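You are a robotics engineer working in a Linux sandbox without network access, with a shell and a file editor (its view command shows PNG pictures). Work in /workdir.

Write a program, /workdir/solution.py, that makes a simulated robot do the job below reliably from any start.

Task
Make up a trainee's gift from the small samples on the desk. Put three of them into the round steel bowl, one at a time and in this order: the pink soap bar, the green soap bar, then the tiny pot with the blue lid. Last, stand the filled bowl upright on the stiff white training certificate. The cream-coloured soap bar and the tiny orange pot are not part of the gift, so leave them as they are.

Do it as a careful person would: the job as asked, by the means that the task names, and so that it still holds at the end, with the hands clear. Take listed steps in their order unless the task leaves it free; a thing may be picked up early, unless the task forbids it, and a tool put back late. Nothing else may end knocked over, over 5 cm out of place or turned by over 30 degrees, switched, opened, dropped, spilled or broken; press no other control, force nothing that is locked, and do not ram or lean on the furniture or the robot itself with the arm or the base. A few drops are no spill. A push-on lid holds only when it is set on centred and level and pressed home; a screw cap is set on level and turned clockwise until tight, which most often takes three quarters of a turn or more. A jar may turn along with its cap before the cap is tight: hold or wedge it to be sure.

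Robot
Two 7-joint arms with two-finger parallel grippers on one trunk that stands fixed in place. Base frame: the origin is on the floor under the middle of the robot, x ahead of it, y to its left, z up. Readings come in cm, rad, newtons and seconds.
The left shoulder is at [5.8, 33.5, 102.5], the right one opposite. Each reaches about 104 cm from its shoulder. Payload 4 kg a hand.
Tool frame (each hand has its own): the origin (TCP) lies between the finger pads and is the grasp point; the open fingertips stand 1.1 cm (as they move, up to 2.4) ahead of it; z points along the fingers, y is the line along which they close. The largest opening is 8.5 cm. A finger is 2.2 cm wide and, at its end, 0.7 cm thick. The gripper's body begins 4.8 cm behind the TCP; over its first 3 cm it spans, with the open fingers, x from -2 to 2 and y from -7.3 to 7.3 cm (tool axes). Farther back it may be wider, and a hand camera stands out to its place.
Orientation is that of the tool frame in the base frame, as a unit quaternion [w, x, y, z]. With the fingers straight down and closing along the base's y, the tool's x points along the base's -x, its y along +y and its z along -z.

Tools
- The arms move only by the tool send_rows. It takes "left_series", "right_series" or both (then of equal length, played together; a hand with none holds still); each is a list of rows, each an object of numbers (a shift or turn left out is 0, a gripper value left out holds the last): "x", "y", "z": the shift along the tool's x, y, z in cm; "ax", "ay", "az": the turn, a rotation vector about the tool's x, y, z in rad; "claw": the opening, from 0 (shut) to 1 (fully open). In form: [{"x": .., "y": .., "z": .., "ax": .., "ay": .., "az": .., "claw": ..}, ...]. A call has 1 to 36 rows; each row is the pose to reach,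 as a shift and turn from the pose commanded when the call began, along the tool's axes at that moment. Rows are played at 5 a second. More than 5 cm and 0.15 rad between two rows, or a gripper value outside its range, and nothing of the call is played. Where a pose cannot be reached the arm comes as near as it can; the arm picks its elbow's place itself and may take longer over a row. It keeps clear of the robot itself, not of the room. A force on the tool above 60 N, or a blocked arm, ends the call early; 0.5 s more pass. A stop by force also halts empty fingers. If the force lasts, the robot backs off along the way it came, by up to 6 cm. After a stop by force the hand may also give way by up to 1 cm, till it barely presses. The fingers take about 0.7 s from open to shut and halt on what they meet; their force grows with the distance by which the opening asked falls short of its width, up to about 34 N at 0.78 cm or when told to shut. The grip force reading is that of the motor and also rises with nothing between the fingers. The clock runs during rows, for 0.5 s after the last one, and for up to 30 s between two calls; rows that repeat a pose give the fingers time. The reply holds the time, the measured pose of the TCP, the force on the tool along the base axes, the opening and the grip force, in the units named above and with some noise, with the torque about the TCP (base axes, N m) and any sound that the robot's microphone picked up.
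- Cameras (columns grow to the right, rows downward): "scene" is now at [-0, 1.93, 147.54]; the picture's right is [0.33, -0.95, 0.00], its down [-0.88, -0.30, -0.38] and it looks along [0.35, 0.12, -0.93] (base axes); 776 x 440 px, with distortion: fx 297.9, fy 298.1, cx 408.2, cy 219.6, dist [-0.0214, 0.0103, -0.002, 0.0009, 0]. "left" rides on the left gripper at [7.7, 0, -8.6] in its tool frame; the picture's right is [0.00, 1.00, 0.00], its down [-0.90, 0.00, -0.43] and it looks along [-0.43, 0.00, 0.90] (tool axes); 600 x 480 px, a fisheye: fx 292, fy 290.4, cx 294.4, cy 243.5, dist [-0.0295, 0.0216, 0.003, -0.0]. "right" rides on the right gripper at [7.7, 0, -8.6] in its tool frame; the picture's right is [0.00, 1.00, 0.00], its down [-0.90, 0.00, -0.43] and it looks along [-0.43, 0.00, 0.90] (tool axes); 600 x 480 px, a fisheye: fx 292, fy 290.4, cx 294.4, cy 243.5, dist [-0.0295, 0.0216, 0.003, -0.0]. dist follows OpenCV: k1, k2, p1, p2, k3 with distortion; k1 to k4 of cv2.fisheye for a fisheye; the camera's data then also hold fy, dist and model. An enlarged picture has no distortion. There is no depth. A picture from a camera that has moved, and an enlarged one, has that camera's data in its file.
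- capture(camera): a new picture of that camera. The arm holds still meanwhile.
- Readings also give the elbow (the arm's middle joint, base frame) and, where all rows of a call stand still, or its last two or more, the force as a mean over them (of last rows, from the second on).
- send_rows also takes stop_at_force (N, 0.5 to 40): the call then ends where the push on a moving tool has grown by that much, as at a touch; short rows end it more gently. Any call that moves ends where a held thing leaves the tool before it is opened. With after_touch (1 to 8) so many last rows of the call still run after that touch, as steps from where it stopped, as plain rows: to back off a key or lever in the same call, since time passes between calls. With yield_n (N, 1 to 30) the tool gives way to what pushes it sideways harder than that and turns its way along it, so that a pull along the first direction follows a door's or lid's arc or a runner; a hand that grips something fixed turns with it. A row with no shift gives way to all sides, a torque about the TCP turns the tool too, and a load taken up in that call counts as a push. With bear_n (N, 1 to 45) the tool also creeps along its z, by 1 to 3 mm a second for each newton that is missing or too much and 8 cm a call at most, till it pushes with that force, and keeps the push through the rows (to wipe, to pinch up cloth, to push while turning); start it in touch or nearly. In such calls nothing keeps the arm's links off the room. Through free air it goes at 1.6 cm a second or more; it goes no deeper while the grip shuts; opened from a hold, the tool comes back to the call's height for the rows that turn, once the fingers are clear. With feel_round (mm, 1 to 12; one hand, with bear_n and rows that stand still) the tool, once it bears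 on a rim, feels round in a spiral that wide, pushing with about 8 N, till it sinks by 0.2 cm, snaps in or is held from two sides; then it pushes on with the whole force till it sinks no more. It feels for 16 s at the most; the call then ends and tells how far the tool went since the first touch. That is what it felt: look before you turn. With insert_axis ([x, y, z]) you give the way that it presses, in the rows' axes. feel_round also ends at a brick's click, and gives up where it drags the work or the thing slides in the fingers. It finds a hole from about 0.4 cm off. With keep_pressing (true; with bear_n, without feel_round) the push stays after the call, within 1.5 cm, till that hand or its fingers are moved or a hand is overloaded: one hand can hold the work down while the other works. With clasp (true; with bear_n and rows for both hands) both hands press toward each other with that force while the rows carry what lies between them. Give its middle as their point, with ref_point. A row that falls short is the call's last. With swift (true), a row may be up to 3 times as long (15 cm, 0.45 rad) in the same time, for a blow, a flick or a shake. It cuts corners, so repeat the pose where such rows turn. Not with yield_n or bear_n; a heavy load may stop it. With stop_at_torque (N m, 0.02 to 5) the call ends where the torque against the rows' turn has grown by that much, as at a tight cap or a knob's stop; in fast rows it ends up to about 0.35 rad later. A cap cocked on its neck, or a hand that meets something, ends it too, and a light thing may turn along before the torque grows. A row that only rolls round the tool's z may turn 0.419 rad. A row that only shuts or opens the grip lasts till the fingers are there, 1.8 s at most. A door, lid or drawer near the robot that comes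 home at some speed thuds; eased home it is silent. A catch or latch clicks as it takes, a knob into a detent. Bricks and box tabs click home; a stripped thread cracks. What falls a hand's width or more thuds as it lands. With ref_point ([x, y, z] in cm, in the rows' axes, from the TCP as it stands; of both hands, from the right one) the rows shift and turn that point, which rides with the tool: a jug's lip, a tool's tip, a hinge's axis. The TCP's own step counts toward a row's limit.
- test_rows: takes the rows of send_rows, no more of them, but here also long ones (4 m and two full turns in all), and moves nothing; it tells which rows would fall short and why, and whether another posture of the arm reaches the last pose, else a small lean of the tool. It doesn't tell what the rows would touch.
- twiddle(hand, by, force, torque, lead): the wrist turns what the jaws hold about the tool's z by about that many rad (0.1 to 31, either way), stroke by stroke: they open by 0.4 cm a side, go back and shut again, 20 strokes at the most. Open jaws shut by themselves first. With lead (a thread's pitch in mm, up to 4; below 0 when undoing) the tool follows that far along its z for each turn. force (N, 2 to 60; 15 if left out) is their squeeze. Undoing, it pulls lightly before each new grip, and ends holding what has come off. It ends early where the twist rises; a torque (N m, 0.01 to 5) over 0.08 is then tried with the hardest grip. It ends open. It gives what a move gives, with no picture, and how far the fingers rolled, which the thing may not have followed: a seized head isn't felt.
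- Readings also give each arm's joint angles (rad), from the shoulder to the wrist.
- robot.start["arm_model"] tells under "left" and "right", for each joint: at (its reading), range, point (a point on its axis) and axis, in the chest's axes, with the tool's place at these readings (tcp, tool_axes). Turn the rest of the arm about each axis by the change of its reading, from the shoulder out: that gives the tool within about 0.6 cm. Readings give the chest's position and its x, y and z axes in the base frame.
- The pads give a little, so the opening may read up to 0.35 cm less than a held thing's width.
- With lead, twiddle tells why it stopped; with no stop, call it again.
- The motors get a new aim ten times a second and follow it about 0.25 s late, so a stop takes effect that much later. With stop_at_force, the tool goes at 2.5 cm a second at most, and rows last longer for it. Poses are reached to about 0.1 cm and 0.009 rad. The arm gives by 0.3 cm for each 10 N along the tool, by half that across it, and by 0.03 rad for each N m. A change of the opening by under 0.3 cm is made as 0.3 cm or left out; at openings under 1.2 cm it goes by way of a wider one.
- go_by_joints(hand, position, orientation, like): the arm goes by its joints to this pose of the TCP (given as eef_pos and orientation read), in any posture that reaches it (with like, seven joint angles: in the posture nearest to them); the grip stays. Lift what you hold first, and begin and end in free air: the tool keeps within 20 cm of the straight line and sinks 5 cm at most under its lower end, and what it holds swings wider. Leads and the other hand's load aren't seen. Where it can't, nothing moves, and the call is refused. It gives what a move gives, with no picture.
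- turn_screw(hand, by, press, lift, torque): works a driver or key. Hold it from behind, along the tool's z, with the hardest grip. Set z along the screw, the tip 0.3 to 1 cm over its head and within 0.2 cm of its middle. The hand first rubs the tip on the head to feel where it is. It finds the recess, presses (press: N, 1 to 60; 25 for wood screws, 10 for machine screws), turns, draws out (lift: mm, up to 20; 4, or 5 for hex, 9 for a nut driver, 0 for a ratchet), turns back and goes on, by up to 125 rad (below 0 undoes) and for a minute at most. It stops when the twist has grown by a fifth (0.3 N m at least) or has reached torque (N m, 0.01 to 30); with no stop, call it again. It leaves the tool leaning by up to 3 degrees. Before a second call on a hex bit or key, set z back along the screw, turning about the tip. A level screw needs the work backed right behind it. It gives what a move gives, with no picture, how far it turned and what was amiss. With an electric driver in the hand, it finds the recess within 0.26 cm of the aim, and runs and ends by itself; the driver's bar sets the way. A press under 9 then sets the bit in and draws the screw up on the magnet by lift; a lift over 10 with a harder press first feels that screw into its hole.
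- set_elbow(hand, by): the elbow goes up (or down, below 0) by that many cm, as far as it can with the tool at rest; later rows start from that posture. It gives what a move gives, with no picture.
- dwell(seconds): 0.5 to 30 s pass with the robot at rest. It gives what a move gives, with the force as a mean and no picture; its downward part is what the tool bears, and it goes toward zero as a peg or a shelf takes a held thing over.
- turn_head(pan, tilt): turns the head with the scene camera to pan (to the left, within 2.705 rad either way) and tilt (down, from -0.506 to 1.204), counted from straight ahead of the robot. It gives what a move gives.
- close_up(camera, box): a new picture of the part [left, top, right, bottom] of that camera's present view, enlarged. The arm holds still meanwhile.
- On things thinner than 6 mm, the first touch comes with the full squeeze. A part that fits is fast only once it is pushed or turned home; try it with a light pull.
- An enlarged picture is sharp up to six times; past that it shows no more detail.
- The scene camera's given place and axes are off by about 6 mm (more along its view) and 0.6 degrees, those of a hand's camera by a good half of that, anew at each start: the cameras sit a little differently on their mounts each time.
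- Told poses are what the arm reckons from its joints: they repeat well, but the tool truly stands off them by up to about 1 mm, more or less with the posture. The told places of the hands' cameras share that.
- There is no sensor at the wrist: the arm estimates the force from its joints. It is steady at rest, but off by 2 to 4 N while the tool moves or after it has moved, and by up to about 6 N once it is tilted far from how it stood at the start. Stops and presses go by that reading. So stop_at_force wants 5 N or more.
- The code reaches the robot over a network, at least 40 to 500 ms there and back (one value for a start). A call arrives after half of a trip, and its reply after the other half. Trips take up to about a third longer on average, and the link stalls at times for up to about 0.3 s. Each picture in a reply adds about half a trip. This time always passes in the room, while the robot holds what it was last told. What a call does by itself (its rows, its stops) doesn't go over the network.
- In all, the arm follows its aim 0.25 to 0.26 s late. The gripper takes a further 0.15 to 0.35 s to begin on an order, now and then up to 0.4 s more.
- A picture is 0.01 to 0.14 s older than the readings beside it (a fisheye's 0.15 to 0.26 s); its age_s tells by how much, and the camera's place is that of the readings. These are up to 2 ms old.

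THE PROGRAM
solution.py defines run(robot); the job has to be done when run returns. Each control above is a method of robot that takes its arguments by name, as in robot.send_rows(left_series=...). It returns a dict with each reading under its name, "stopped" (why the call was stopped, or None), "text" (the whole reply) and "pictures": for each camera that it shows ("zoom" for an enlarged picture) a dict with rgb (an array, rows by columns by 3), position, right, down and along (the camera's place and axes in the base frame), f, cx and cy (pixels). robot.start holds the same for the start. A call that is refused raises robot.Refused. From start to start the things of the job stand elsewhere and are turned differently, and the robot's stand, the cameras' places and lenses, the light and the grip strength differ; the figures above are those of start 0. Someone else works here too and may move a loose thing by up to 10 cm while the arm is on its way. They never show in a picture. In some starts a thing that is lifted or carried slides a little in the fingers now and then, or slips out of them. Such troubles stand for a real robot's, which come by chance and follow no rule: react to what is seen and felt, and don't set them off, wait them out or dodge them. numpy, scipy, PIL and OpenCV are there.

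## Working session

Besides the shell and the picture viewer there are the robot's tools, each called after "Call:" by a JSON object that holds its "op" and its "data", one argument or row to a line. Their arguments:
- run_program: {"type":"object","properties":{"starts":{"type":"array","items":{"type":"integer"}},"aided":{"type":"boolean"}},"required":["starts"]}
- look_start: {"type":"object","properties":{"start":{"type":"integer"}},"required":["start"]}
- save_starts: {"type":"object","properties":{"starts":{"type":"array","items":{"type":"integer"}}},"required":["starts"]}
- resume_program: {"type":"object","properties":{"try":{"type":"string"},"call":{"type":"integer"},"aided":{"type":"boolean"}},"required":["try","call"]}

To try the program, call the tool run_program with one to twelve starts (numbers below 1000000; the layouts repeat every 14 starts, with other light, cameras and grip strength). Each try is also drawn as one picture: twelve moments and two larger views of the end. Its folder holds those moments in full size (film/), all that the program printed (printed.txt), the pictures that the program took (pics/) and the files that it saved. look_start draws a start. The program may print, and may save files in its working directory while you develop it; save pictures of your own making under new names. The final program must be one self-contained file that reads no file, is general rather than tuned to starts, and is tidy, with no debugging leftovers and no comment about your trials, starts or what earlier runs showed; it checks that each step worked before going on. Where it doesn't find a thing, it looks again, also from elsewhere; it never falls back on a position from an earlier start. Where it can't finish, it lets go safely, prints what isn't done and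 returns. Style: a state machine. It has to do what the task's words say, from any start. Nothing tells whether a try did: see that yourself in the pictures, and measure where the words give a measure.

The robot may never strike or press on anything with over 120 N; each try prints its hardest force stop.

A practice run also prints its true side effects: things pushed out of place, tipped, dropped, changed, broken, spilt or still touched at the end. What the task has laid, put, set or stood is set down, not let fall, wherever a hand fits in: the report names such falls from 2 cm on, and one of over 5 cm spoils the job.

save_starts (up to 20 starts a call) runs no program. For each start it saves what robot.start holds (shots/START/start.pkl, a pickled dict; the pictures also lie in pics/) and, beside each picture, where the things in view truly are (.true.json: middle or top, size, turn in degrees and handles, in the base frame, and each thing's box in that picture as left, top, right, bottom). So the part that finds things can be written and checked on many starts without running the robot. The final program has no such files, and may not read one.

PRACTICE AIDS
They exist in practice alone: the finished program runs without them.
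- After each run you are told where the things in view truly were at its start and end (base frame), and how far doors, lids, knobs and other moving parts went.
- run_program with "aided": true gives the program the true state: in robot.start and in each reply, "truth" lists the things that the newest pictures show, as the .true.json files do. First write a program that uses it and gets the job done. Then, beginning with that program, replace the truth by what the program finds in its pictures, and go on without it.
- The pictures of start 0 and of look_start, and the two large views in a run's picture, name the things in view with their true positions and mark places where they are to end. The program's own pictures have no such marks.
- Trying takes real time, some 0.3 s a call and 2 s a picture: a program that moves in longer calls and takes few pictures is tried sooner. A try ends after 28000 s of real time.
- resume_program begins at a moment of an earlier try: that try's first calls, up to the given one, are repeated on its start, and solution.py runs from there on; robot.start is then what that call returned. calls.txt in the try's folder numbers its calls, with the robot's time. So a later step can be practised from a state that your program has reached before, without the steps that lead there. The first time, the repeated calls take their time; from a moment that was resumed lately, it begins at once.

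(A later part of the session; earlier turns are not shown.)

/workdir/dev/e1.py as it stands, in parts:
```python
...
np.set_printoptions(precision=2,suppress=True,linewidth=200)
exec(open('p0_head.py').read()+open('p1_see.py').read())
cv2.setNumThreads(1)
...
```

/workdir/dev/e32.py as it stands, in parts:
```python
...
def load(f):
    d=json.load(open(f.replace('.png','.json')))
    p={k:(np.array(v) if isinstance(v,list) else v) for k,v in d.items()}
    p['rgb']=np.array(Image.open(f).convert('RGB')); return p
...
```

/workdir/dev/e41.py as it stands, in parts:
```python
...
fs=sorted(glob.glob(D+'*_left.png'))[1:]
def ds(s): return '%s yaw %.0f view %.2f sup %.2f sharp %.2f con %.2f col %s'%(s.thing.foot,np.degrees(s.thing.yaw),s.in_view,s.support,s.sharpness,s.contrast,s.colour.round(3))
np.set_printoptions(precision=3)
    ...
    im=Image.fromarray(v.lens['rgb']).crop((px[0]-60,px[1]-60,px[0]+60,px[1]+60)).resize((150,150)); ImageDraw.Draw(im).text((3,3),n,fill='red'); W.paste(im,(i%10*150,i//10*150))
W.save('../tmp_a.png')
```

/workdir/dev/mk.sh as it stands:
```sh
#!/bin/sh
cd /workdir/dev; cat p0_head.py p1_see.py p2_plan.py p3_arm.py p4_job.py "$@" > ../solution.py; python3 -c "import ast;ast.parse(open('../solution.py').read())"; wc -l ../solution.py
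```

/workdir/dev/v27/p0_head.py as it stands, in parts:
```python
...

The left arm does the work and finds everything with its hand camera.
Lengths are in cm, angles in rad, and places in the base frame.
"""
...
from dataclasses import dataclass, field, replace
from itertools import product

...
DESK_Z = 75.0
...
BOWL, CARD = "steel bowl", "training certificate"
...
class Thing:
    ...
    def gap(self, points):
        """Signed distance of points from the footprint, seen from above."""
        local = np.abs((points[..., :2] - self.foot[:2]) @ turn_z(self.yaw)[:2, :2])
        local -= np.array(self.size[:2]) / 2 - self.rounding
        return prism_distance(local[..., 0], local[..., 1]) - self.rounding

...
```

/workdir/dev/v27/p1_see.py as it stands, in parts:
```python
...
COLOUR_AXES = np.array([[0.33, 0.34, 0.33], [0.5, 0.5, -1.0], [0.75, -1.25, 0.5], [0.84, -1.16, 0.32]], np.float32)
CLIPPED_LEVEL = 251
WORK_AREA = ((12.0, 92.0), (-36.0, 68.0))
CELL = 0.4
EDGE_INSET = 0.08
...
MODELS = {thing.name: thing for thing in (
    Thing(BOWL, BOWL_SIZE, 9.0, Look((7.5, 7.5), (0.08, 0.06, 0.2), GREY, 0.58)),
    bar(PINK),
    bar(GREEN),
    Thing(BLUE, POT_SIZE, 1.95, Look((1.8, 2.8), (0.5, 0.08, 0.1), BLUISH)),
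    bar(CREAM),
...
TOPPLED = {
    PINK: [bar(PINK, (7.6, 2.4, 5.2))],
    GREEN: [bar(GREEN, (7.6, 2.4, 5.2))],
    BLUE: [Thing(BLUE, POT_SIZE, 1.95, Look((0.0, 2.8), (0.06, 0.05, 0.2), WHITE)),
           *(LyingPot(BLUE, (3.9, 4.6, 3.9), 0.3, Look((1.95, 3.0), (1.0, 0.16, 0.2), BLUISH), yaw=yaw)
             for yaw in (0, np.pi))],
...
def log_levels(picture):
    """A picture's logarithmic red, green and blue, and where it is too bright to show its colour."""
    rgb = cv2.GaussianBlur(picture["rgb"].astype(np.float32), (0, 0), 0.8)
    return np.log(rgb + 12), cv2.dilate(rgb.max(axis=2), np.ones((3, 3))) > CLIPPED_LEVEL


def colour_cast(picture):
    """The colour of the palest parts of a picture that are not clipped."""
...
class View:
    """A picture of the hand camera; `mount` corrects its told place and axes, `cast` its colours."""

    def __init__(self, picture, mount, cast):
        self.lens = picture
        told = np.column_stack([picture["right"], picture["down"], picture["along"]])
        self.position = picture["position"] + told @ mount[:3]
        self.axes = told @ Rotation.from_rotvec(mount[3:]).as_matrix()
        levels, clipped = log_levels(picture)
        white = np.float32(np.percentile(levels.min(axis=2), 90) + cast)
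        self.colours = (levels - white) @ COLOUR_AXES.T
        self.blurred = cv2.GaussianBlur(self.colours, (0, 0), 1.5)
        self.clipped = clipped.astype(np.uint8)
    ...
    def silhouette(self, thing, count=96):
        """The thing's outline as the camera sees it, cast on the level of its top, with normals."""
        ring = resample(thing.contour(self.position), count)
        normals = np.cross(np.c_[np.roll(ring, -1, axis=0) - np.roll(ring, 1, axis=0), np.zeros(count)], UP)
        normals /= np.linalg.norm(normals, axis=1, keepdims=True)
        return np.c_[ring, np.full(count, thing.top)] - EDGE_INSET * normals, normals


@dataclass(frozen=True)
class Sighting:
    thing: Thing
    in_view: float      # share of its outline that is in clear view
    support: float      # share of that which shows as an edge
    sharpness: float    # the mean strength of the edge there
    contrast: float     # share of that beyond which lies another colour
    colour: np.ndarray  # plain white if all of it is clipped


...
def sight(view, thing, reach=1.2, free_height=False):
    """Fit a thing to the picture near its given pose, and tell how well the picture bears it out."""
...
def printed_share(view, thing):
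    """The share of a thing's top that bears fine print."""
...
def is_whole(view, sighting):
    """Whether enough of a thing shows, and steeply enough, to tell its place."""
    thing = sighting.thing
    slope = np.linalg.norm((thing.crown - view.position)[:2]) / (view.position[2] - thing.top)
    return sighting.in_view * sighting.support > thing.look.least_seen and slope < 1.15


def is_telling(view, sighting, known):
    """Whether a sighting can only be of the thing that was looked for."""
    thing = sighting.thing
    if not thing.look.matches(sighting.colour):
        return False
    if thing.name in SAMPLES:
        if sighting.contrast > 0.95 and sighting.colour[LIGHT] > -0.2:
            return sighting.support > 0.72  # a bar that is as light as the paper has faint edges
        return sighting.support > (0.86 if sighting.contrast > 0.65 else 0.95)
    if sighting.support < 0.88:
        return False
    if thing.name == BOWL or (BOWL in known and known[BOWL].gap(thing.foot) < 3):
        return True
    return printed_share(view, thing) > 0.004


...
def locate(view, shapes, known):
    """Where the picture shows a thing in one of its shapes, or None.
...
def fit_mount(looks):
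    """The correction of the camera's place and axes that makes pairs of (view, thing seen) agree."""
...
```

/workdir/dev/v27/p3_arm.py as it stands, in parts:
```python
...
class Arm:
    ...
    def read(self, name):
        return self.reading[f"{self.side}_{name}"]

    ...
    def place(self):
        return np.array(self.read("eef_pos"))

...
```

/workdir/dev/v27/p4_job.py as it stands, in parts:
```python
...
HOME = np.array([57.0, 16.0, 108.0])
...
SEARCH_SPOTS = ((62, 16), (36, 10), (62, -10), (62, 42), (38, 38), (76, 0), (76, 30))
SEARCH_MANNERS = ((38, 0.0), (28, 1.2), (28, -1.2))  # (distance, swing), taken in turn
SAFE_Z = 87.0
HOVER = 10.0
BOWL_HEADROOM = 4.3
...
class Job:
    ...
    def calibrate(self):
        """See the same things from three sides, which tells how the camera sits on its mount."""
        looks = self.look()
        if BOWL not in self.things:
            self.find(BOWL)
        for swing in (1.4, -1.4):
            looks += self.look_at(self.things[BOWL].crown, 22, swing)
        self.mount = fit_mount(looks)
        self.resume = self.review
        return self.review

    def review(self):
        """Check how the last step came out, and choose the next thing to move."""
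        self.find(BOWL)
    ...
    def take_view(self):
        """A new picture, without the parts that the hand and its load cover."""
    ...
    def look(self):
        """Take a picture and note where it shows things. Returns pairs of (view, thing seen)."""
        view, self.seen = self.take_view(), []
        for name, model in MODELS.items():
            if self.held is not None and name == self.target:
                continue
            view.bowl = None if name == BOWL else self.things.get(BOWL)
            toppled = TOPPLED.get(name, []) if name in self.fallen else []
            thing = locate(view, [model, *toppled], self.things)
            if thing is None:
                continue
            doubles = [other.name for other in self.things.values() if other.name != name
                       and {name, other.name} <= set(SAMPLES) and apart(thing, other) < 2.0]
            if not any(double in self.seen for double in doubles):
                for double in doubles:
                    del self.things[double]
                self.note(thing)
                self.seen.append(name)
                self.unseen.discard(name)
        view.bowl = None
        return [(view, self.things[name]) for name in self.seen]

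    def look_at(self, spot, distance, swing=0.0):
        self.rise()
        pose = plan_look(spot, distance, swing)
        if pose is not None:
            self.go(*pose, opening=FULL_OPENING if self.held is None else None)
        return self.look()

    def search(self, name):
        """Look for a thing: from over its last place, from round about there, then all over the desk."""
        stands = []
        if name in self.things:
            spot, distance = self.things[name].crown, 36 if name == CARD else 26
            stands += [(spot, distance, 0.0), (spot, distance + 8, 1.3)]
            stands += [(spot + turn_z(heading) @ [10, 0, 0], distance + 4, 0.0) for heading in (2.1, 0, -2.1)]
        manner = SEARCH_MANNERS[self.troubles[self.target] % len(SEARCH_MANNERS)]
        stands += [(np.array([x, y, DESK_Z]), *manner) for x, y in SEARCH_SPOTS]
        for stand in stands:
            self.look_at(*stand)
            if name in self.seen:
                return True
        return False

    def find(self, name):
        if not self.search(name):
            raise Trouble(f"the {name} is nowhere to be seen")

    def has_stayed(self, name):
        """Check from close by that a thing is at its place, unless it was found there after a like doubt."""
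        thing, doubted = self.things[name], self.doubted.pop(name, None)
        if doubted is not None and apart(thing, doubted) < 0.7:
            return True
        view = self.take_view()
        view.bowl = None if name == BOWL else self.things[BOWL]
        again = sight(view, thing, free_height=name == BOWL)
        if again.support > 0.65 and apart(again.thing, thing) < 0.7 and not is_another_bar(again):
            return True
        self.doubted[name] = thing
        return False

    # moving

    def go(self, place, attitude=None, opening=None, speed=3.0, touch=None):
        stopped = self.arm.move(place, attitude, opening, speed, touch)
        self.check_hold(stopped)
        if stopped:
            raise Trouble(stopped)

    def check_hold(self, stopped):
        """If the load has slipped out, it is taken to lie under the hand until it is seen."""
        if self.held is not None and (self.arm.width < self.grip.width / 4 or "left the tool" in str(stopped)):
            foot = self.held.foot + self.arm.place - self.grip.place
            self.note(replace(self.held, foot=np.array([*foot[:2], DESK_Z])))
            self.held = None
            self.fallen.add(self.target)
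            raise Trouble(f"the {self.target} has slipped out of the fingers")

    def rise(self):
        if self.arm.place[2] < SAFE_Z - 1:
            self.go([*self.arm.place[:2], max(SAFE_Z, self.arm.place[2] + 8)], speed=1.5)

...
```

```bash
cd /workdir; cp dev/solution_v27.py solution.py; python3 - <<'E'
import glob,re,numpy as np
from PIL import Image
R={}
for d in sorted(glob.glob('runs/*_start*')):
    s=int(d.split('start')[1]); fs=sorted(glob.glob(d+'/pics/*_left.png'))
    if len(fs)<8 or s in R and R[s][2]>=len(fs): continue
    c=[]
    for f in fs[1:6]:
        a=np.array(Image.open(f).convert('RGB'))[20:260,100:500]; c.append(((a.min(2)>250).mean(),np.percentile(a.min(2),75)))
    a=np.array(Image.open(d+'/pics/000_scene.png').convert('RGB'))
    R[s]=(*np.mean(c,0),len(fs),(a.min(2)>250).mean(),np.percentile(a.min(2),95),d)
for s,r in sorted(R.items(),key=lambda x:-x[1][0]-x[1][1]/1000): print(s,s%14,'clip %.2f p75 %.0f n %d | scene clip %.2f p95 %.0f'%r[:5],r[5][5:8])
E
ls shots 2>/dev/null | wc -l
```

```text
40Traceback (most recent call last):
  File "<stdin>", line 10, in <module>
    fp = builtins.open(filename, "rb")
FileNotFoundError: [Errno 2] No such file or directory: 'runs/024_start470005/pics/000_scene.png'
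```

```bash
cd /workdir; cat > dev/expo.py <<'E'
import glob,re,os,numpy as np
from PIL import Image
R={}
for d in sorted(glob.glob('/workdir/runs/*_start*')):
    s=int(d.split('start')[1]); fs=sorted(glob.glob(d+'/pics/*_left.png'))
    if len(fs)<8 or s in R or not os.path.exists(d+'/pics/000_scene.png'): continue
    c=[]
    for f in fs[1:6]:
        a=np.array(Image.open(f).convert('RGB'))[20:260,100:500]; c.append(((a.min(2)>250).mean(),np.percentile(a.min(2),75)))
    a=np.array(Image.open(d+'/pics/000_scene.png').convert('RGB'))
    b=np.array(Image.open(d+'/pics/000_left.png').convert('RGB'))[20:260,100:500]
    R[s]=(*np.mean(c,0),len(fs),(a.min(2)>250).mean(),np.percentile(a.min(2),95),(b.min(2)>250).mean(),d)
for s,r in sorted(R.items(),key=lambda x:-x[1][0]-x[1][1]/1000): print(s,s%14,'clip %.2f p75 %.0f n %d | scene %.2f %.0f | start %.2f'%r[:6],r[6][14:17])
E
python3 dev/expo.py; ls shots | tr '\n' ' '
```

```text
28015 1 clip 0.57 p75 255 n 82 | scene 0.00 211 | start 0.34 027
202 6 clip 0.50 p75 254 n 23 | scene 0.27 255 | start 0.06 019
470005 11 clip 0.33 p75 251 n 28 | scene 0.00 236 | start 0.06 020
606 4 clip 0.32 p75 248 n 29 | scene 0.01 240 | start 0.28 019
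30 2 clip 0.28 p75 248 n 48 | scene 0.00 210 | start 0.08 016
15 1 clip 0.19 p75 242 n 24 | scene 0.00 242 | start 0.00 013
31412 10 clip 0.17 p75 241 n 23 | scene 0.06 253 | start 0.13 020
1111 5 clip 0.16 p75 244 n 23 | scene 0.00 242 | start 0.07 019
32 4 clip 0.14 p75 235 n 43 | scene 0.00 235 | start 0.01 017
4 4 clip 0.13 p75 234 n 19 | scene 0.00 222 | start 0.00 009
182024 10 clip 0.11 p75 240 n 32 | scene 0.00 214 | start 0.05 027
707 7 clip 0.11 p75 234 n 23 | scene 0.05 251 | start 0.00 019
16185 1 clip 0.08 p75 235 n 23 | scene 0.00 230 | start 0.07 020
98007 7 clip 0.07 p75 240 n 36 | scene 0.00 225 | start 0.32 027
8061 11 clip 0.05 p75 237 n 41 | scene 0.00 220 | start 0.02 026
28 0 clip 0.05 p75 231 n 50 | scene 0.00 240 | start 0.00 016
303 9 clip 0.05 p75 230 n 23 | scene 0.00 229 | start 0.00 019
43 1 clip 0.02 p75 241 n 23 | scene 0.00 230 | start 0.01 018
3013 3 clip 0.03 p75 232 n 32 | scene 0.00 222 | start 0.00 026
126009 9 clip 0.02 p75 239 n 32 | scene 0.00 243 | start 0.05 027
34 6 clip 0.02 p75 232 n 56 | scene 0.01 243 | start 0.00 017
580001 9 clip 0.02 p75 231 n 23 | scene 0.00 215 | start 0.04 020
6 6 clip 0.03 p75 222 n 19 | scene 0.00 228 | start 0.00 009
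24 10 clip 0.01 p75 238 n 33 | scene 0.00 216 | start 0.05 015
23 9 clip 0.01 p75 235 n 27 | scene 0.00 227 | start 0.00 015
29 1 clip 0.01 p75 234 n 35 | scene 0.01 240 | start 0.20 016
140000 0 clip 0.01 p75 230 n 23 | scene 0.00 225 | start 0.00 020
16 2 clip 0.01 p75 226 n 23 | scene 0.00 199 | start 0.06 013
13 13 clip 0.00 p75 229 n 19 | scene 0.00 229 | start 0.00 010
33 5 clip 0.01 p75 226 n 44 | scene 0.00 200 | start 0.00 017
41 13 clip 0.00 p75 231 n 23 | scene 0.01 246 | start 0.00 018
1 1 clip 0.00 p75 231 n 23 | scene 0.00 226 | start 0.02 008
22 8 clip 0.00 p75 230 n 26 | scene 0.00 221 | start 0.00 015
4022 4 clip 0.00 p75 229 n 42 | scene 0.01 233 | start 0.01 026
46 4 clip 0.00 p75 228 n 23 | scene 0.00 220 | start 0.04 018
19 5 clip 0.00 p75 227 n 31 | scene 0.00 235 | start 0.04 014
42005 5 clip 0.00 p75 227 n 34 | scene 0.00 222 | start 0.00 027
21 7 clip 0.00 p75 227 n 59 | scene 0.00 228 | start 0.15 014
35 7 clip 0.00 p75 226 n 31 | scene 0.00 237 | start 0.00 017
5 5 clip 0.00 p75 226 n 19 | scene 0.00 213 | start 0.00 009
45 3 clip 0.00 p75 225 n 28 | scene 0.00 233 | start 0.03 018
25 11 clip 0.00 p75 224 n 23 | scene 0.00 234 | start 0.00 015
690003 13 clip 0.00 p75 223 n 31 | scene 0.00 221 | start 0.00 020
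31 3 clip 0.00 p75 221 n 35 | scene 0.00 214 | start 0.00 016
11 11 clip 0.00 p75 223 n 24 | scene 0.00 229 | start 0.00 010
17 3 clip 0.01 p75 215 n 35 | scene 0.00 228 | start 0.00 013
5037 11 clip 0.00 p75 223 n 54 | scene 0.00 227 | start 0.04 026
27186 12 clip 0.00 p75 222 n 23 | scene 0.05 250 | start 0.00 020
9074 2 clip 0.00 p75 221 n 30 | scene 0.07 253 | start 0.01 026
12108 12 clip 0.00 p75 221 n 33 | scene 0.18 255 | start 0.06 026
10083 3 clip 0.00 p75 220 n 32 | scene 0.09 254 | start 0.00 026
168010 10 clip 0.00 p75 220 n 32 | scene 0.00 212 | start 0.05 027
14001 1 clip 0.00 p75 219 n 32 | scene 0.00 229 | start 0.00 027
250001 3 clip 0.00 p75 218 n 23 | scene 0.00 206 | start 0.00 020
12 12 clip 0.00 p75 218 n 19 | scene 0.00 207 | start 0.00 010
7 7 clip 0.00 p75 217 n 19 | scene 0.00 206 | start 0.00 009
44 2 clip 0.00 p75 217 n 23 | scene 0.00 232 | start 0.00 018
8 8 clip 0.00 p75 217 n 19 | scene 0.00 231 | start 0.00 010
0 0 clip 0.00 p75 216 n 19 | scene 0.04 249 | start 0.00 009
2001 13 clip 0.00 p75 215 n 34 | scene 0.00 234 | start 0.00 026
808 10 clip 0.00 p75 215 n 26 | scene 0.05 251 | start 0.00 019
360001 5 clip 0.00 p75 215 n 23 | scene 0.00 238 | start 0.05 020
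27 13 clip 0.00 p75 215 n 23 | scene 0.00 225 | start 0.00 015
1010 2 clip 0.00 p75 214 n 23 | scene 0.00 226 | start 0.00 019
7056 0 clip 0.00 p75 214 n 34 | scene 0.00 214 | start 0.00 026
505 1 clip 0.00 p75 212 n 23 | scene 0.01 239 | start 0.00 019
1212 8 clip 0.00 p75 211 n 23 | scene 0.00 217 | start 0.00 019
84020 6 clip 0.00 p75 210 n 33 | scene 0.00 201 | start 0.00 027
909 13 clip 0.00 p75 210 n 23 | scene 0.00 218 | start 0.00 019
56019 5 clip 0.00 p75 210 n 34 | scene 0.00 218 | start 0.00 027
3 3 clip 0.00 p75 209 n 19 | scene 0.00 198 | start 0.00 009
14 0 clip 0.00 p75 209 n 23 | scene 0.00 235 | start 0.00 013
40 12 clip 0.00 p75 209 n 23 | scene 0.00 210 | start 0.01 018
13115 11 clip 0.00 p75 209 n 34 | scene 0.00 212 | start 0.00 026
404 12 clip 0.00 p75 208 n 26 | scene 0.09 254 | start 0.00 019
2 2 clip 0.00 p75 208 n 19 | scene 0.00 212 | start 0.00 009
112021 7 clip 0.00 p75 207 n 36 | scene 0.00 214 | start 0.00 027
20 6 clip 0.00 p75 206 n 40 | scene 0.00 200 | start 0.00 014
70006 6 clip 0.00 p75 205 n 37 | scene 0.00 236 | start 0.00 027
42 0 clip 0.00 p75 202 n 23 | scene 0.09 254 | start 0.00 018
700002 2 clip 0.00 p75 200 n 23 | scene 0.00 209 | start 0.00 020
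920004 8 clip 0.00 p75 200 n 23 | scene 0.00 233 | start 0.02 020
18 4 clip 0.00 p75 199 n 30 | scene 0.00 220 | start 0.00 014
6045 11 clip 0.00 p75 198 n 34 | scene 0.00 227 | start 0.00 026
9 9 clip 0.00 p75 197 n 27 | scene 0.00 231 | start 0.00 010
10 10 clip 0.00 p75 195 n 19 | scene 0.00 181 | start 0.00 010
810004 6 clip 0.00 p75 193 n 23 | scene 0.00 224 | start 0.00 020
154023 9 clip 0.00 p75 184 n 35 | scene 0.00 224 | start 0.00 027
101 3 clip 0.00 p75 179 n 23 | scene 0.00 214 | start 0.00 019
47 5 clip 0.00 p75 174 n 23 | scene 0.00 210 | start 0.00 018
26 12 clip 0.00 p75 164 n 24 | scene 0.00 231 | start 0.00 015
11096 8 clip 0.00 p75 146 n 33 | scene 0.00 188 | start 0.00 026
0 1 10 11 12 13 14 15 16 17 18 19 2 20 21 22 23 24 25 26 27 28 29 3 30 31 32 33 34 35 36 37 38 39 4 5 6 7 8 9 
```

```bash
cd /workdir/dev; cat p2_plan.py p3_arm.py; cat ../runs/029_start28015/pics/012_zoom.json; python3 - <<'E'
import glob,json,numpy as np
A=[]
for f in glob.glob('/workdir/runs/*/pics/000_scene.json'):
    d=json.load(open(f)); a=d['along']; A.append([*d['position'],np.arctan2(a[1],a[0]),np.arcsin(-a[2]),d['f'],d['cx'],d['cy']])
np.set_printoptions(precision=2,suppress=True,linewidth=200); print(np.percentile(A,[0,50,100],axis=0))
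from PIL import Image
print({Image.open(f).size for f in glob.glob('/workdir/runs/*/pics/000_scene.png')})
E
```

```text
# ---------------------------------------------------------------- planning

TIPS = ((0, 0), (0.2, 0), (-0.2, 0), (0.38, 0), (-0.38, 0), (0, 0.2), (0, -0.2))


@dataclass(frozen=True)
class Grip:
    """A tool pose, the opening to have there, and the width that the fingers hold."""
    place: np.ndarray
    attitude: np.ndarray
    opening: float
    width: float


def plan_look(spot, distance, swing):
    """A tool pose from which the camera looks down on a spot, leaning outward if it must, or None."""
    for lean in np.arange(0, -0.8, -0.1):
        attitude = np.array([bearing(spot) + swing, lean * np.sin(swing), lean * np.cos(swing)])
        place = spot - tool_axes(attitude) @ (CAMERA_PLACE + distance * np.array([-0.1, 0, 1]))
        if reachable(place, attitude):
            return place, attitude
    return None


def plan_pick(thing, obstacles, shunned):
    """The most comfortable grip from above that is in reach and clear of the obstacles."""
    outward = bearing(thing.foot)
    easy_lean = -0.3 if thing.is_round else 0.0
    best, best_score = None, -np.inf
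    for (yaw, width), spare in product(thing.sides(), (3.2, 2.0, 1.0)):
        yaw = outward + wrap(yaw - outward)
        opening = min(width + spare, FULL_OPENING)
        attitudes = np.array(list(product([yaw], np.linspace(-0.3, 0.3, 7), np.linspace(-0.6, 0.6, 9))))
        axes = tool_axes(attitudes)
        pad = np.array([0, 0, fingertip_lead(width) - 0.8])
        places = thing.foot + max(thing.size[2] - 1.4, 1.4) * UP - axes @ pad
        hand = places[:, None] + hand_points(opening) @ axes.transpose(0, 2, 1)
        lift = np.maximum(thing.foot[2] + 0.3 - hand[..., 2].min(axis=1), 0)
        places += lift[:, None] * UP
        room = clearance(hand + lift[:, None, None] * UP, obstacles)
        score = (2 * np.minimum(np.minimum(room, (opening - width) / 2), 1.0) + 0.1 * np.minimum(room, 2.5)
                 + 0.05 * (opening - width) - 0.5 * width - 4 * np.abs(attitudes[:, 1])
                 - np.abs(attitudes[:, 2] - easy_lean) - 0.15 * abs(yaw - outward))
        score -= sum(abs(wrap(yaw - other)) < 0.4 for other in shunned)
        usable = (room > 0) & reachable(places, attitudes) & reachable(places + 10 * UP, attitudes)
        score[~usable] = -np.inf
        pick = np.argmax(score)
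        if score[pick] > best_score:
            best, best_score = Grip(places[pick], attitudes[pick], opening, width), score[pick]
    return best


def centred(thing, grip):
    """A sample as the closing fingers push it: midway between them and square to them."""
    if thing.name == BOWL:
        return thing
    across = turn_z(grip.attitude[0])[:, 1]
    middle = grip.place + tool_axes(grip.attitude)[:, 2] * (fingertip_lead(grip.width) - 0.8)
    return replace(thing, foot=thing.foot + across * ((middle - thing.foot) @ across),
                   yaw=thing.yaw + wrap(grip.attitude[0] - thing.yaw, np.pi / 2))


def room_left(bowl, contents, shape, feet, yaws):
    """Radius of the widest free spot on the bowl's floor, for each place of one more thing."""
    grid = np.mgrid[-7:7.1:0.5, -7:7.1:0.5].reshape(2, -1).T
    free = BOWL_INSIDE_RADIUS - np.linalg.norm(grid, axis=1)
    grid = grid + bowl.foot[:2]
    for other in contents:
        free = np.minimum(free, other.gap(grid))
    grid, free = grid[free > 1.5], free[free > 1.5]
    if not len(grid):
        return np.zeros(len(feet))
    local = (grid - feet[:, None, :2]) @ turn_z(yaws)[:, :2, :2]
    return np.minimum(free, replace(shape, foot=np.zeros(3), yaw=0.0).gap(local)).max(axis=1)


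def plan_release(thing, grip, bowl, contents, more_to_come):
    """Where to set the gripped thing down in the bowl: on the floor, else on what lies there.

    The hand is wider than the bowl allows near its wall, so it may tip the thing a little:
    one edge then touches down, and the thing settles flat as the fingers open.
    Returns the tool pose and where the thing comes to lie.
    """
    opening = min(grip.width + 1.0, FULL_OPENING)
    unturn = turn_z(-grip.attitude[0])
    body = np.vstack([thing.outline(0, 20), thing.outline(thing.size[2], 10)])
    body = (body - grip.place) @ unturn.T @ tool_axes([0, 0, grip.attitude[2]])
    foot = unturn @ (thing.foot - grip.place)
    lying = (thing.outline(0, 20) - thing.foot) @ unturn.T
    spots = np.mgrid[-6.3:6.4:0.3, -6.3:6.4:0.3, 0:1].reshape(3, -1).T
    yaws = bearing(bowl.foot) + np.arange(-12, 13) * np.pi / 18
    origin = bowl.foot * [1, 1, 0]
    tips = [(tilt, lean) for tilt, lean in TIPS if abs(tilt) < 0.45 * np.arctan(grip.width / thing.size[2])]

    for support in [bowl] + sorted(contents, key=lambda other: -other.top):
        level = support.bearing_level
        best, best_score = None, -np.inf
        for tilt, lean in tips:
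            axes = tool_axes([0, tilt, grip.attitude[2] + lean])
            tipped = body @ axes.T
            place = -tipped[:20].mean(axis=0) * [1, 1, 0] + (level - tipped[:, 2].min()) * UP
            points = np.vstack([tipped + place, hand_points(opening) @ axes.T + place, lying + level * UP])
            shifted = spots[:, None] + points
            wall = clearance(shifted + origin, [Wall(bowl)])
            shifted, wall, fitting = shifted[wall > 0.2], wall[wall > 0.2], spots[wall > 0.2]
            for yaw in yaws if len(wall) else ():
                turn = turn_z(yaw).T
                attitude = np.array([yaw, tilt, grip.attitude[2] + lean])
                places, feet = (fitting + place) @ turn + origin, fitting @ turn + origin + level * UP
                others = [other for other in contents if other.top > level + 0.2]
                room = np.minimum(wall, clearance(shifted @ turn + origin, others))
                usable = (room > 0.2) & reachable(places, attitude) & reachable(places + 10 * UP, attitude)
                if support is not bowl:
                    usable &= support.gap(feet) < -min(support.size[:2]) / 4
                if not usable.any():
                    continue
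                places, feet, room = places[usable], feet[usable], room[usable]
                heading = thing.yaw - grip.attitude[0] + yaw
                score = (4 * np.minimum(room, 0.6) + 0.1 * np.minimum(room, 1.5)
                         - 0.5 * abs(tilt) - 1.0 * abs(lean) - 0.03 * abs(yaw - grip.attitude[0]))
                if more_to_come:
                    score += room_left(bowl, contents, thing, feet, np.full(len(feet), heading))
                pick = np.argmax(score)
                if score[pick] > best_score:
                    best_score = score[pick]
                    best = (Grip(places[pick], attitude, opening, grip.width),
                            replace(thing, foot=feet[pick], yaw=heading))
        if best is not None:
            return best
    return None


def plan_rim_grip(bowl, card, obstacles, shunned):
    """A grip on the bowl's wall that is in reach both where it stands and on the card."""
    best, best_score = None, -np.inf
    for heading, hand, lean in product(np.arange(0, 2 * np.pi, np.pi / 12), (-1, 1), (0, -0.25, 0.25)):
        spoke = BOWL_WALL_RADIUS * np.array([np.cos(heading), np.sin(heading), 0])
        spoke += (BOWL_SIZE[2] - 1.0) * UP
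        attitude = np.array([wrap(heading + hand * np.pi / 2), 0, lean])
        grip = Grip(bowl.foot + spoke, attitude, 3.6, 0.45)
        if not all(reachable(foot + spoke + rise * UP, attitude)
                   for foot in (bowl.foot, card.crown) for rise in (0, 10)):
            continue
        room = clearance(grip.place + hand_points(grip.opening) @ tool_axes(attitude).T, obstacles)
        score = min(room, 1.5) + np.sin(heading) - 0.3 * abs(attitude[0]) - 2 * abs(lean)
        score -= sum(abs(wrap(attitude[0] - other)) < 0.4 for other in shunned)
        if room > 0.2 and score > best_score:
            best, best_score = grip, score
    return best


# ---------------------------------------------------------------- the arm

class Trouble(Exception):
    """A step did not work out."""


class Arm:
    """Straight moves of one hand between (place, attitude) poses."""

    def __init__(self, robot, side):
        self.robot, self.side = robot, side
        self.reading = robot.start
        self.attitude = np.zeros(3)
        self.note(robot.start)

    def read(self, name):
        return self.reading[f"{self.side}_{name}"]

    @property
    def place(self):
        return np.array(self.read("eef_pos"))

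    @property
    def axes(self):
        return Rotation.from_quat(np.roll(self.read("orientation"), -1)).as_matrix()

    @property
    def width(self):
        return self.read("grip_width")

    def note(self, reading):
        """Take in a reading; the yaw is counted on without wrapping, as the wrist turns."""
        self.reading = reading
        attitude = Rotation.from_matrix(self.axes @ FINGERS_DOWN).as_euler("ZXY")
        attitude[0] = self.attitude[0] + wrap(attitude[0] - self.attitude[0])
        self.attitude = attitude

    def play(self, rows, **options):
        self.note(self.robot.send_rows(**{f"{self.side}_series": rows}, **options))
        return self.reading["stopped"]

    def move(self, place, attitude=None, opening=None, speed=3.0, touch=None):
        """Go to a pose, at about `speed` cm a row. Returns why the move was stopped, if it was."""
        start = np.r_[self.place, self.attitude]
        way = np.r_[place, self.attitude if attitude is None else attitude] - start
        count = int(np.ceil(max(np.linalg.norm(way[:3]) / speed, np.linalg.norm(way[3:]) / 0.11, 1)))
        shares = np.linspace(0, 1, count + 1)[1:]
        if touch is None:
            shares -= 0.25 * np.sin(2 * np.pi * shares) / (2 * np.pi)
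        poses = start + np.outer(np.r_[shares, 1.0], way)
        options = {} if touch is None else {"stop_at_force": touch}
        for part in np.array_split(poses, -(-len(poses) // 24)):
            shifts = (part[:, :3] - self.place) @ self.axes
            turns = Rotation.from_matrix(self.axes.T @ tool_axes(part[:, 3:])).as_rotvec()
            rows = [dict(zip(("x", "y", "z", "ax", "ay", "az"), map(float, row))) for row in np.c_[shifts, turns]]
            if opening is not None:
                rows[0]["claw"] = opening / FULL_OPENING
            stopped = self.play(rows, **options)
            if stopped:
                return stopped
            if np.linalg.norm(self.place - part[-1, :3]) > 1.0:
                return "the arm fell short"
        return None

    def take_posture(self, place, joints):
        """Go to a place with the fingers straight down, in the posture nearest to the given one."""
        orientation = np.roll(Rotation.from_matrix(FINGERS_DOWN).as_quat(), 1)
        reading = self.robot.go_by_joints(hand=self.side, position=list(map(float, place)),
                                          orientation=orientation.tolist(), like=list(joints))
        self.attitude = np.zeros(3)
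        self.note(reading)

    def set_opening(self, opening):
        self.play([{"claw": opening / FULL_OPENING}] * 3)


{"position": [1.03, 3.63, 149.08], "right": [0.4812, -0.8766, 0.0], "down": [-0.7168, -0.3935, -0.5756], "along": [0.5046, 0.277, -0.8177], "f": 805.1, "cx": 273.0, "cy": 263.7, "age_s": 0.041}[[ -0.67  -1.43 147.45  -0.23   0.88 280.7  408.2  219.6 ]
 [  0.92   1.93 148.55   0.33   1.03 326.1  408.2  219.6 ]
 [  2.43   5.62 149.7    0.77   1.2  394.2  408.2  219.6 ]]
{(776, 440)}
```

```bash
cd /workdir/dev; python3 - <<'E'
def sub(f, *pairs):
    s=open(f).read()
    for a,b in pairs:
        assert s.count(a)==1,(f,a,s.count(a)); s=s.replace(a,b)
    open(f,'w').write(s)
sub('p0_head.py',
('The left arm does the work and finds everything with its hand camera.\n',
 "The left arm does the work and finds the things with its hand camera; the head's camera helps out.\n"),
('from itertools import product','from functools import partial\nfrom itertools import product'))
sub('p1_see.py',
('CLIPPED_LEVEL = 251\n','CLIPPED_LEVEL = 251\nPALE_LEVEL = 150\n'),
('''and where it is too bright to show its colour."""
    rgb = cv2.GaussianBlur(picture["rgb"].astype(np.float32), (0, 0), 0.8)
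    return np.log(rgb + 12), cv2.dilate(rgb.max(axis=2), np.ones((3, 3))) > CLIPPED_LEVEL
''','''and where it is too bright and pale to show its colour."""
    rgb = cv2.GaussianBlur(picture["rgb"].astype(np.float32), (0, 0), 0.8)
    clipped = (rgb.max(axis=2) > CLIPPED_LEVEL) & (rgb.min(axis=2) > PALE_LEVEL)
    return np.log(rgb + 12), cv2.dilate(clipped.astype(np.uint8), np.ones((3, 3))) > 0
'''),
('''    """A picture of the hand camera; `mount` corrects its told place and axes, `cast` its colours."""

''','''    """A picture of the hand camera; `mount` corrects its told place and axes, `cast` its colours."""
    most_slant = 1.15

'''),
('''        return np.c_[ring, np.full(count, thing.top)] - EDGE_INSET * normals, normals

''','''        return np.c_[ring, np.full(count, thing.top)] - EDGE_INSET * normals, normals


class HeadView(View):
    """An enlarged picture of the head's camera. It has no distortion."""
    most_slant = 1.45

    def pixels(self, points):
        rays = (points - self.position) @ self.axes
        return np.float32(self.lens["f"] * rays[..., :2] / rays[..., 2:] + [self.lens["cx"], self.lens["cy"]])

'''),
('''    slope = np.linalg.norm((thing.crown - view.position)[:2]) / (view.position[2] - thing.top)
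    return sighting.in_view * sighting.support > thing.look.least_seen and slope < 1.15
''','''    slant = np.linalg.norm((thing.crown - view.position)[:2]) / (view.position[2] - thing.top)
    return sighting.in_view * sighting.support > thing.look.least_seen and slant < view.most_slant


def is_covered(card, known):
    return card is not None and BOWL in known and known[BOWL].gap(card.foot) < 3
'''),
('''    if thing.name == BOWL or (BOWL in known and known[BOWL].gap(thing.foot) < 3):
        return True
    return printed_share(view, thing) > 0.004
''','''    if thing.name == BOWL or is_covered(thing, known):
        return True
    # A certificate that was last seen under the bowl cannot have gone far from it.
    return printed_share(view, thing) > 0.004 and not is_covered(known.get(CARD), known)
'''))
sub('p4_job.py',
('''SAFE_Z = 87.0
''','''HEAD_AIM = {"pan": 0.28, "tilt": 0.98}
HEAD_BOX = [194, 100, 622, 340]
SAFE_Z = 87.0
'''),
('''        self.mount = fit_mount(looks)
''','''        self.mount = fit_mount(looks)
        self.find(BOWL)
        missing = [name for name in MODELS if name not in self.things]
        if missing:
            self.look_with_head(missing)
'''),
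('''        view, self.seen = self.take_view(), []
        for name, model in MODELS.items():
            if self.held is not None and name == self.target:
                continue
            view.bowl = None if name == BOWL else self.things.get(BOWL)
            toppled = TOPPLED.get(name, []) if name in self.fallen else []
            thing = locate(view, [model, *toppled], self.things)
''','''        view = self.take_view()
        self.survey(view, [name for name in MODELS if self.held is None or name != self.target])
        return [(view, self.things[name]) for name in self.seen]

    def look_with_head(self, names):
        """Look with the head's camera, which may show what is washed out for the hand's.

        Its told place is too rough, so it is corrected by where the bowl is known to stand.
        """
        self.rise()
        self.go(HOME, np.zeros(3))
        self.robot.turn_head(**HEAD_AIM)
        picture = self.robot.close_up(camera="scene", box=HEAD_BOX)["pictures"]["zoom"]
        view = HeadView(picture, np.zeros(6), colour_cast(picture))
        bowl = sight(view, self.things[BOWL], reach=2.5)
        if bowl.support > 0.8:
            view.position += self.things[BOWL].foot - bowl.thing.foot
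            self.survey(view, names)

    def survey(self, view, names):
        """Note where a view shows these things; no two samples are taken to lie in one place."""
        self.seen = []
        for name in names:
            view.bowl = None if name == BOWL else self.things.get(BOWL)
            toppled = TOPPLED.get(name, []) if name in self.fallen else []
            thing = locate(view, [MODELS[name], *toppled], self.things)
'''),
('''        view.bowl = None
        return [(view, self.things[name]) for name in self.seen]
''','''        view.bowl = None
'''),
('''        """Look for a thing: from over its last place, from round about there, then all over the desk."""
        stands = []
''','''        """Look for a thing: from over its last place and round about, with the head, then all over the desk."""
        stands = []
'''),
('''        manner = SEARCH_MANNERS[self.troubles[self.target] % len(SEARCH_MANNERS)]
        stands += [(np.array([x, y, DESK_Z]), *manner) for x, y in SEARCH_SPOTS]
        for stand in stands:
            self.look_at(*stand)
''','''        looks = [partial(self.look_at, *stand) for stand in stands]
        if name != BOWL:
            looks.append(partial(self.look_with_head, [name]))
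        manner = SEARCH_MANNERS[self.troubles[self.target] % len(SEARCH_MANNERS)]
        looks += [partial(self.look_at, np.array([x, y, DESK_Z]), *manner) for x, y in SEARCH_SPOTS]
        for look in looks:
            look()
'''))
E
cat > p9_head.py <<'E'


def run(robot):
    for i in range(2):
        robot.turn_head(**HEAD_AIM)
        robot.close_up(camera="scene", box=HEAD_BOX)
E
./mk.sh p9_head.py; cat e1.py; ls ../runs | tail -40 | tr '\n' ' '
```

```text
1167 ../solution.py
from data import *
import time,json
np.set_printoptions(precision=2,suppress=True,linewidth=200)
exec(open('p0_head.py').read()+open('p1_see.py').read())
cv2.setNumThreads(1)
M=json.load(open('mounts.json'))
def true_thing(n,t): return replace(MODELS[n],foot=np.array([*t['centre'][:2],t['foot_top_z'][0]]),yaw=np.radians(t['yaw']))
def draw(v,t,im,c):
    for p in v.pixels(v.silhouette(t)[0]): cv2.circle(im,(int(round(p[0])),int(round(p[1]))),1,c,-1)
def ds(r): return 'view%.2f sup%.2f sh%.2f con%.2f %s at %s h%.1f'%(r.in_view,r.support,r.sharpness,r.contrast,np.array2string(r.colour,precision=3),r.thing.foot.round(1),r.thing.size[2])
def frames(f):
    """(run, index, view, things, shot) for each hand picture of a run, aided or not"""
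    name,S=next(runs(f)); casts=[]
    for i,s in enumerate(S):
        if s['pic']['model']!='fisheye': continue
        casts.append(colour_cast(s['pic'])); cast=np.median(casts,0)
        if 'truth' in s:
            v=View(s['pic'],np.array(M[name]),cast); K={n:true_thing(n,t) for n,t in s['truth'].items()}
            for part,m in zip(hand_parts(s['width']),(6,6,1)): v.hide(part@s['axes'].T+s['place'],m)
            if PINK in K and K[PINK].foot[2]>75.6 and K[GREEN].foot[2]>75.6 and s['held'] in (None,BOWL):
                a=[v.sample(K[n].crown[None,None],True)[0][0,0,2] for n in(PINK,GREEN)]
                if a[0]<a[1]-0.06: K[PINK],K[GREEN]=replace(K[PINK],foot=K[GREEN].foot,yaw=K[GREEN].yaw),replace(K[GREEN],foot=K[PINK].foot,yaw=K[PINK].yaw)
            if s['held'] and s['held']!=BOWL and s['width']>3:
                h=K[s['held']]; v.hide(np.vstack([h.outline(-0.5),h.outline(h.size[2]+0.5)]),9)
            s['heldname']=s['held']
        else:
            v=View(s['pic'],S[max(i,3)]['mount'],cast); v.clear=s['clear'].copy()
            nxt=S[min(max(i+1,5),len(S)-1)]['things']
            K={n:replace(MODELS[n],foot=t['foot'],yaw=t['yaw']) for n,t in nxt.items()}; s['heldname']=s['target'] if s['held'] else None
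        v.bowl=K.get(BOWL); yield name,i,v,K,s
def frame(run,i): return next(x for x in frames('../runs/%s/shots.pkl'%run) if x[1]==i)[2:]
020_start31412 020_start360001 020_start470005 020_start580001 020_start690003 020_start700002 020_start810004 020_start920004 021_start470005 022_start470005 023_start470005 024_start470005 025_start470005 026_start10083 026_start11096 026_start12108 026_start13115 026_start2001 026_start3013 026_start4022 026_start5037 026_start6045 026_start7056 026_start8061 026_start9074 027_start112021 027_start126009 027_start14001 027_start154023 027_start168010 027_start182024 027_start28015 027_start42005 027_start56019 027_start70006 027_start84020 027_start98007 028_start28015 029_start28015 030_start28015 
```

Call:
{"op": "resume_program", "data": {
  "try": "027_start28015",
  "call": 3
}}

```text
start 28015: the program ran to its end; ended at 16 s after 4 calls; force stops 0; side effects: none; picture: runs/031_start28015/film.png
truly, at the start (base frame, cm): unstamped soap bar middle [61.7, 1.9, 76.2], turned 19.0 degrees; steel wash bowl middle [60.0, 25.0, 78.8], turned 90.0 degrees; unstamped soap bar middle [73.0, 4.0, 76.2], turned 90.0 degrees; sample pot middle [73.0, 14.0, 76.4], turned 90.0 degrees; certificate holder middle [35.7, 16.2, 75.3], turned 166.0 degrees; toner box lid middle [34.2, -29.8, 87.2], turned to 4.6 degrees (shut 0.0, open 130.0); toner box middle [33.8, -29.8, 80.6], turned 92.0 degrees; new toner cartridge middle [33.8, -29.8, 79.4], turned 92.0 degrees; green folder middle [41.2, 49.5, 75.5], its own corners [[48.9, 36.2, 75.3], [49.8, 62.2, 75.5], [33.5, 62.8, 75.5], [32.6, 36.8, 75.4]], 100% lying open; unstamped soap bar middle [62.0, 44.0, 76.2], turned 90.0 degrees; wrapping paper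 offcut middle [65.0, -21.2, 75.0], its own corners [[79.1, -31.1, 75.0], [80.7, -14.2, 75.0], [50.9, -11.3, 75.0], [49.3, -28.2, 75.0]], 100% lying open; red board folder middle [41.6, 54.5, 75.2], turned 87.0 degrees; large white wrapping sheet middle [67.2, 25.5, 75.0], its own corners [[81.6, -13.1, 75.0], [88.7, 60.6, 75.0], [52.8, 64.1, 75.1], [45.7, -9.6, 75.0]], 100% lying open
truly, at the end (base frame, cm): unstamped soap bar middle [61.7, 1.9, 76.2], turned 19.0 degrees; steel wash bowl middle [60.0, 25.0, 78.8], turned 90.0 degrees; unstamped soap bar middle [73.0, 4.0, 76.2], turned 90.0 degrees; sample pot middle [73.0, 14.0, 76.4], turned 90.0 degrees; certificate holder middle [35.7, 16.2, 75.3], turned 166.0 degrees; toner box lid middle [34.2, -29.8, 87.2], turned to 4.6 degrees (shut 0.0, open 130.0); large white wrapping sheet middle [67.2, 25.5, 75.0], its own corners [[81.6, -13.1, 75.0], [88.7, 60.6, 75.0], [52.8, 64.1, 75.1], [45.7, -9.6, 75.0]], 100% lying open; toner box middle [33.8, -29.8, 80.6], turned 92.0 degrees; new toner cartridge middle [33.8, -29.8, 79.4], turned 92.0 degrees; sample pot middle [76.0, 26.0, 76.4], turned 90.0 degrees; unstamped soap bar middle [62.0, 44.0, 76.2], turned 90.0 degrees
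truly, parts that move: toner box lid turns from 0 (shut) to 130 (open) degrees: 4.6 at the start, 4.6 to 4.6 on the way, 4.6 at the end
```

```bash
cd /workdir/dev; cat > e42.py <<'E'
from e32 import *
from PIL import ImageDraw
import time
def ds(s): return '%s yaw %.0f view %.2f sup %.2f sharp %.2f con %.2f col %s'%(s.thing.foot.round(1),np.degrees(s.thing.yaw)%180,s.in_view,s.support,s.sharpness,s.contrast,s.colour.round(3))
np.set_printoptions(precision=3)
for f in sorted(glob.glob('../runs/031_start28015/pics/*zoom.png')):
    p=load(f); v=HeadView(p,np.zeros(6),colour_cast(p))
    known={BOWL:replace(MODELS[BOWL],foot=np.array([60,25,75.]))}
    b=sight(v,known[BOWL],reach=2.5); print(ds(b)); v.position+=known[BOWL].foot-b.thing.foot; v.bowl=known[BOWL]
    im=p['rgb'].copy()
    for n in list(MODELS)[1:]:
        t0=time.time(); t=locate(v,[MODELS[n]],known); print(n,t and ds(sight(v,t,.2)),'%.2f'%(time.time()-t0))
        if t:
            known[n]=t
            for q in v.pixels(v.silhouette(t,40)[0]): cv2.circle(im,(int(q[0]),int(q[1])),1,(255,0,0),-1)
    Image.fromarray(im).save('../tmp_a.png')
E
python3 e42.py
```

```text
[60.6 24.9 75. ] yaw 0 view 1.00 sup 0.99 sharp 0.86 con 0.29 col [-0.641 -0.014 -0.007 -0.009]
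pink soap bar [61.9  1.9 75. ] yaw 20 view 1.00 sup 0.93 sharp 0.64 con 1.00 col [-0.065  0.075  0.055  0.069] 0.41
green soap bar [73.1  4.1 75. ] yaw 91 view 1.00 sup 1.00 sharp 0.72 con 1.00 col [-0.017  0.097 -0.075 -0.056] 0.45
pot with the blue lid [73.1 14.1 75. ] yaw 0 view 1.00 sup 1.00 sharp 0.80 con 1.00 col [-0.804 -0.364  0.128  0.057] 0.11
cream soap bar [61.8 43.9 75. ] yaw 90 view 1.00 sup 1.00 sharp 0.66 con 1.00 col [-0.076  0.153 -0.032 -0.003] 0.46
orange pot [75.9 26.1 75. ] yaw 0 view 0.66 sup 1.00 sharp 0.77 con 1.00 col [-0.428  0.548  0.111  0.211] 0.32
training certificate [35.7 16.1 75. ] yaw 167 view 1.00 sup 0.93 sharp 0.81 con 0.83 col [-0.03  -0.007  0.004  0.004] 0.69
[60.6 24.9 75. ] yaw 0 view 1.00 sup 1.00 sharp 0.86 con 0.29 col [-0.641 -0.015 -0.007 -0.008]
pink soap bar [61.9  1.9 75. ] yaw 20 view 1.00 sup 0.93 sharp 0.64 con 1.00 col [-0.063  0.075  0.054  0.068] 0.41
green soap bar [73.1  4.1 75. ] yaw 91 view 1.00 sup 1.00 sharp 0.72 con 1.00 col [-0.016  0.098 -0.075 -0.058] 0.41
pot with the blue lid [73.  14.1 75. ] yaw 0 view 1.00 sup 1.00 sharp 0.80 con 1.00 col [-0.805 -0.367  0.134  0.062] 0.10
cream soap bar [61.8 43.9 75. ] yaw 90 view 1.00 sup 1.00 sharp 0.66 con 1.00 col [-0.078  0.153 -0.032 -0.003] 0.42
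orange pot [75.8 26.1 75. ] yaw 0 view 0.66 sup 1.00 sharp 0.77 con 1.00 col [-0.43   0.549  0.109  0.211] 0.28
training certificate [35.7 16.1 75. ] yaw 167 view 1.00 sup 0.94 sharp 0.81 con 0.83 col [-0.031 -0.007  0.004  0.004] 0.62
```

View /workdir/tmp_a.png

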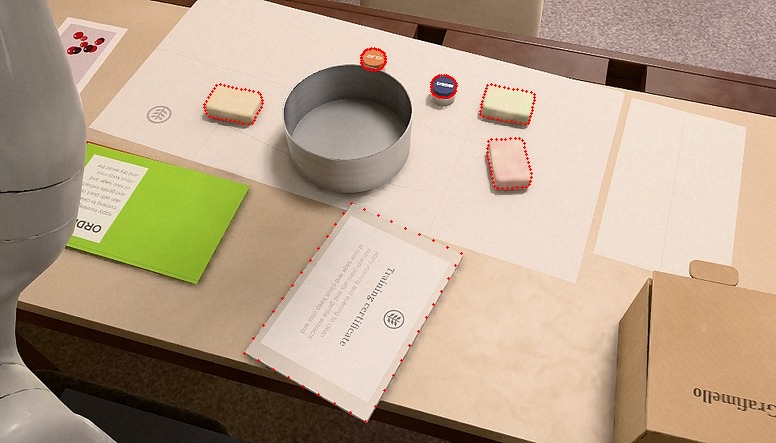

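```bash
cd /workdir/dev; ls ../shots/3 ../shots/3/pics; python3 -c "
import json;d=json.load(open('../shots/3/pics/000_scene.true.json'));print(json.dumps(d)[:1500])"; cat data.py | head -60
```

```text
../shots/3:
pics
start.pkl

../shots/3/pics:
000_left.json
000_left.png
000_left.true.json
000_right.json
000_right.png
000_right.true.json
000_scene.json
000_scene.png
000_scene.true.json
{"time_s": 0.0, "things": [{"name": "unstamped soap bar", "centre": [61.9, -1.7, 76.2], "size": [7.6, 5.2, 2.4], "yaw": 177.0, "tilt": 0, "foot_top_z": [75.0, 77.4], "box": [480, 183, 503, 208]}, {"name": "steel wash bowl", "centre": [60.0, 30.0, 78.8], "size": [18.0, 17.6, 7.5], "yaw": 90.0, "tilt": 0, "foot_top_z": [75.0, 82.5], "box": [364, 138, 422, 196]}, {"name": "unstamped soap bar", "centre": [73.0, 9.0, 76.2], "size": [7.6, 5.2, 2.4], "yaw": 90.0, "tilt": 0, "foot_top_z": [75.0, 77.4], "box": [454, 151, 480, 171]}, {"name": "sample pot", "centre": [73.0, 19.0, 76.4], "size": [3.9, 3.9, 2.8], "yaw": 90.0, "tilt": 0, "foot_top_z": [75.0, 77.8], "box": [432, 146, 444, 160]}, {"name": "certificate holder", "centre": [37.3, 16.4, 75.3], "size": [25.0, 17.0, 0.5], "yaw": -81.0, "tilt": 0, "foot_top_z": [75.0, 75.5], "box": [356, 212, 456, 282]}, {"name": "toner box lid", "centre": [34.2, -24.8, 87.2], "handles": [[43.4, -16.5, 88.0]], "moves": "turns", "axis": [0.03, -1.0, 0.0], "pivot": [25.3, -25.1, 86.3], "now": 4.6, "shut_open": [0.0, 130.0], "box": [507, 236, 656, 359]}, {"name": "toner box", "centre": [33.8, -24.8, 80.6], "size": [28.4, 17.0, 11.3], "yaw": 92.0, "tilt": 0, "foot_top_z": [75.0, 86.3], "box": [494, 243, 654, 365]}, {"name": "new toner cartridge", "centre": [33.8, -24.8, 79.4], "size": [24.0, 9.0, 8.0], "yaw": 92.0, "tilt": 0, "foot_top_z": [75.4, 83.4]}, {"name":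 "wrapping paper offcut", "centre": [65.0, -16.2, 75.0], "corners": [[49.3, -23.2, 75.0], [
import pickle,glob,numpy as np,cv2,sys
def runs(pattern=None):
    fs=sorted(glob.glob('../runs/00[89]*/shots.pkl')+glob.glob('../runs/01*/shots.pkl')) if pattern is None else sorted(glob.glob(pattern))
    for f in fs:
        yield f.split('/')[-2], pickle.load(open(f,'rb'))
```

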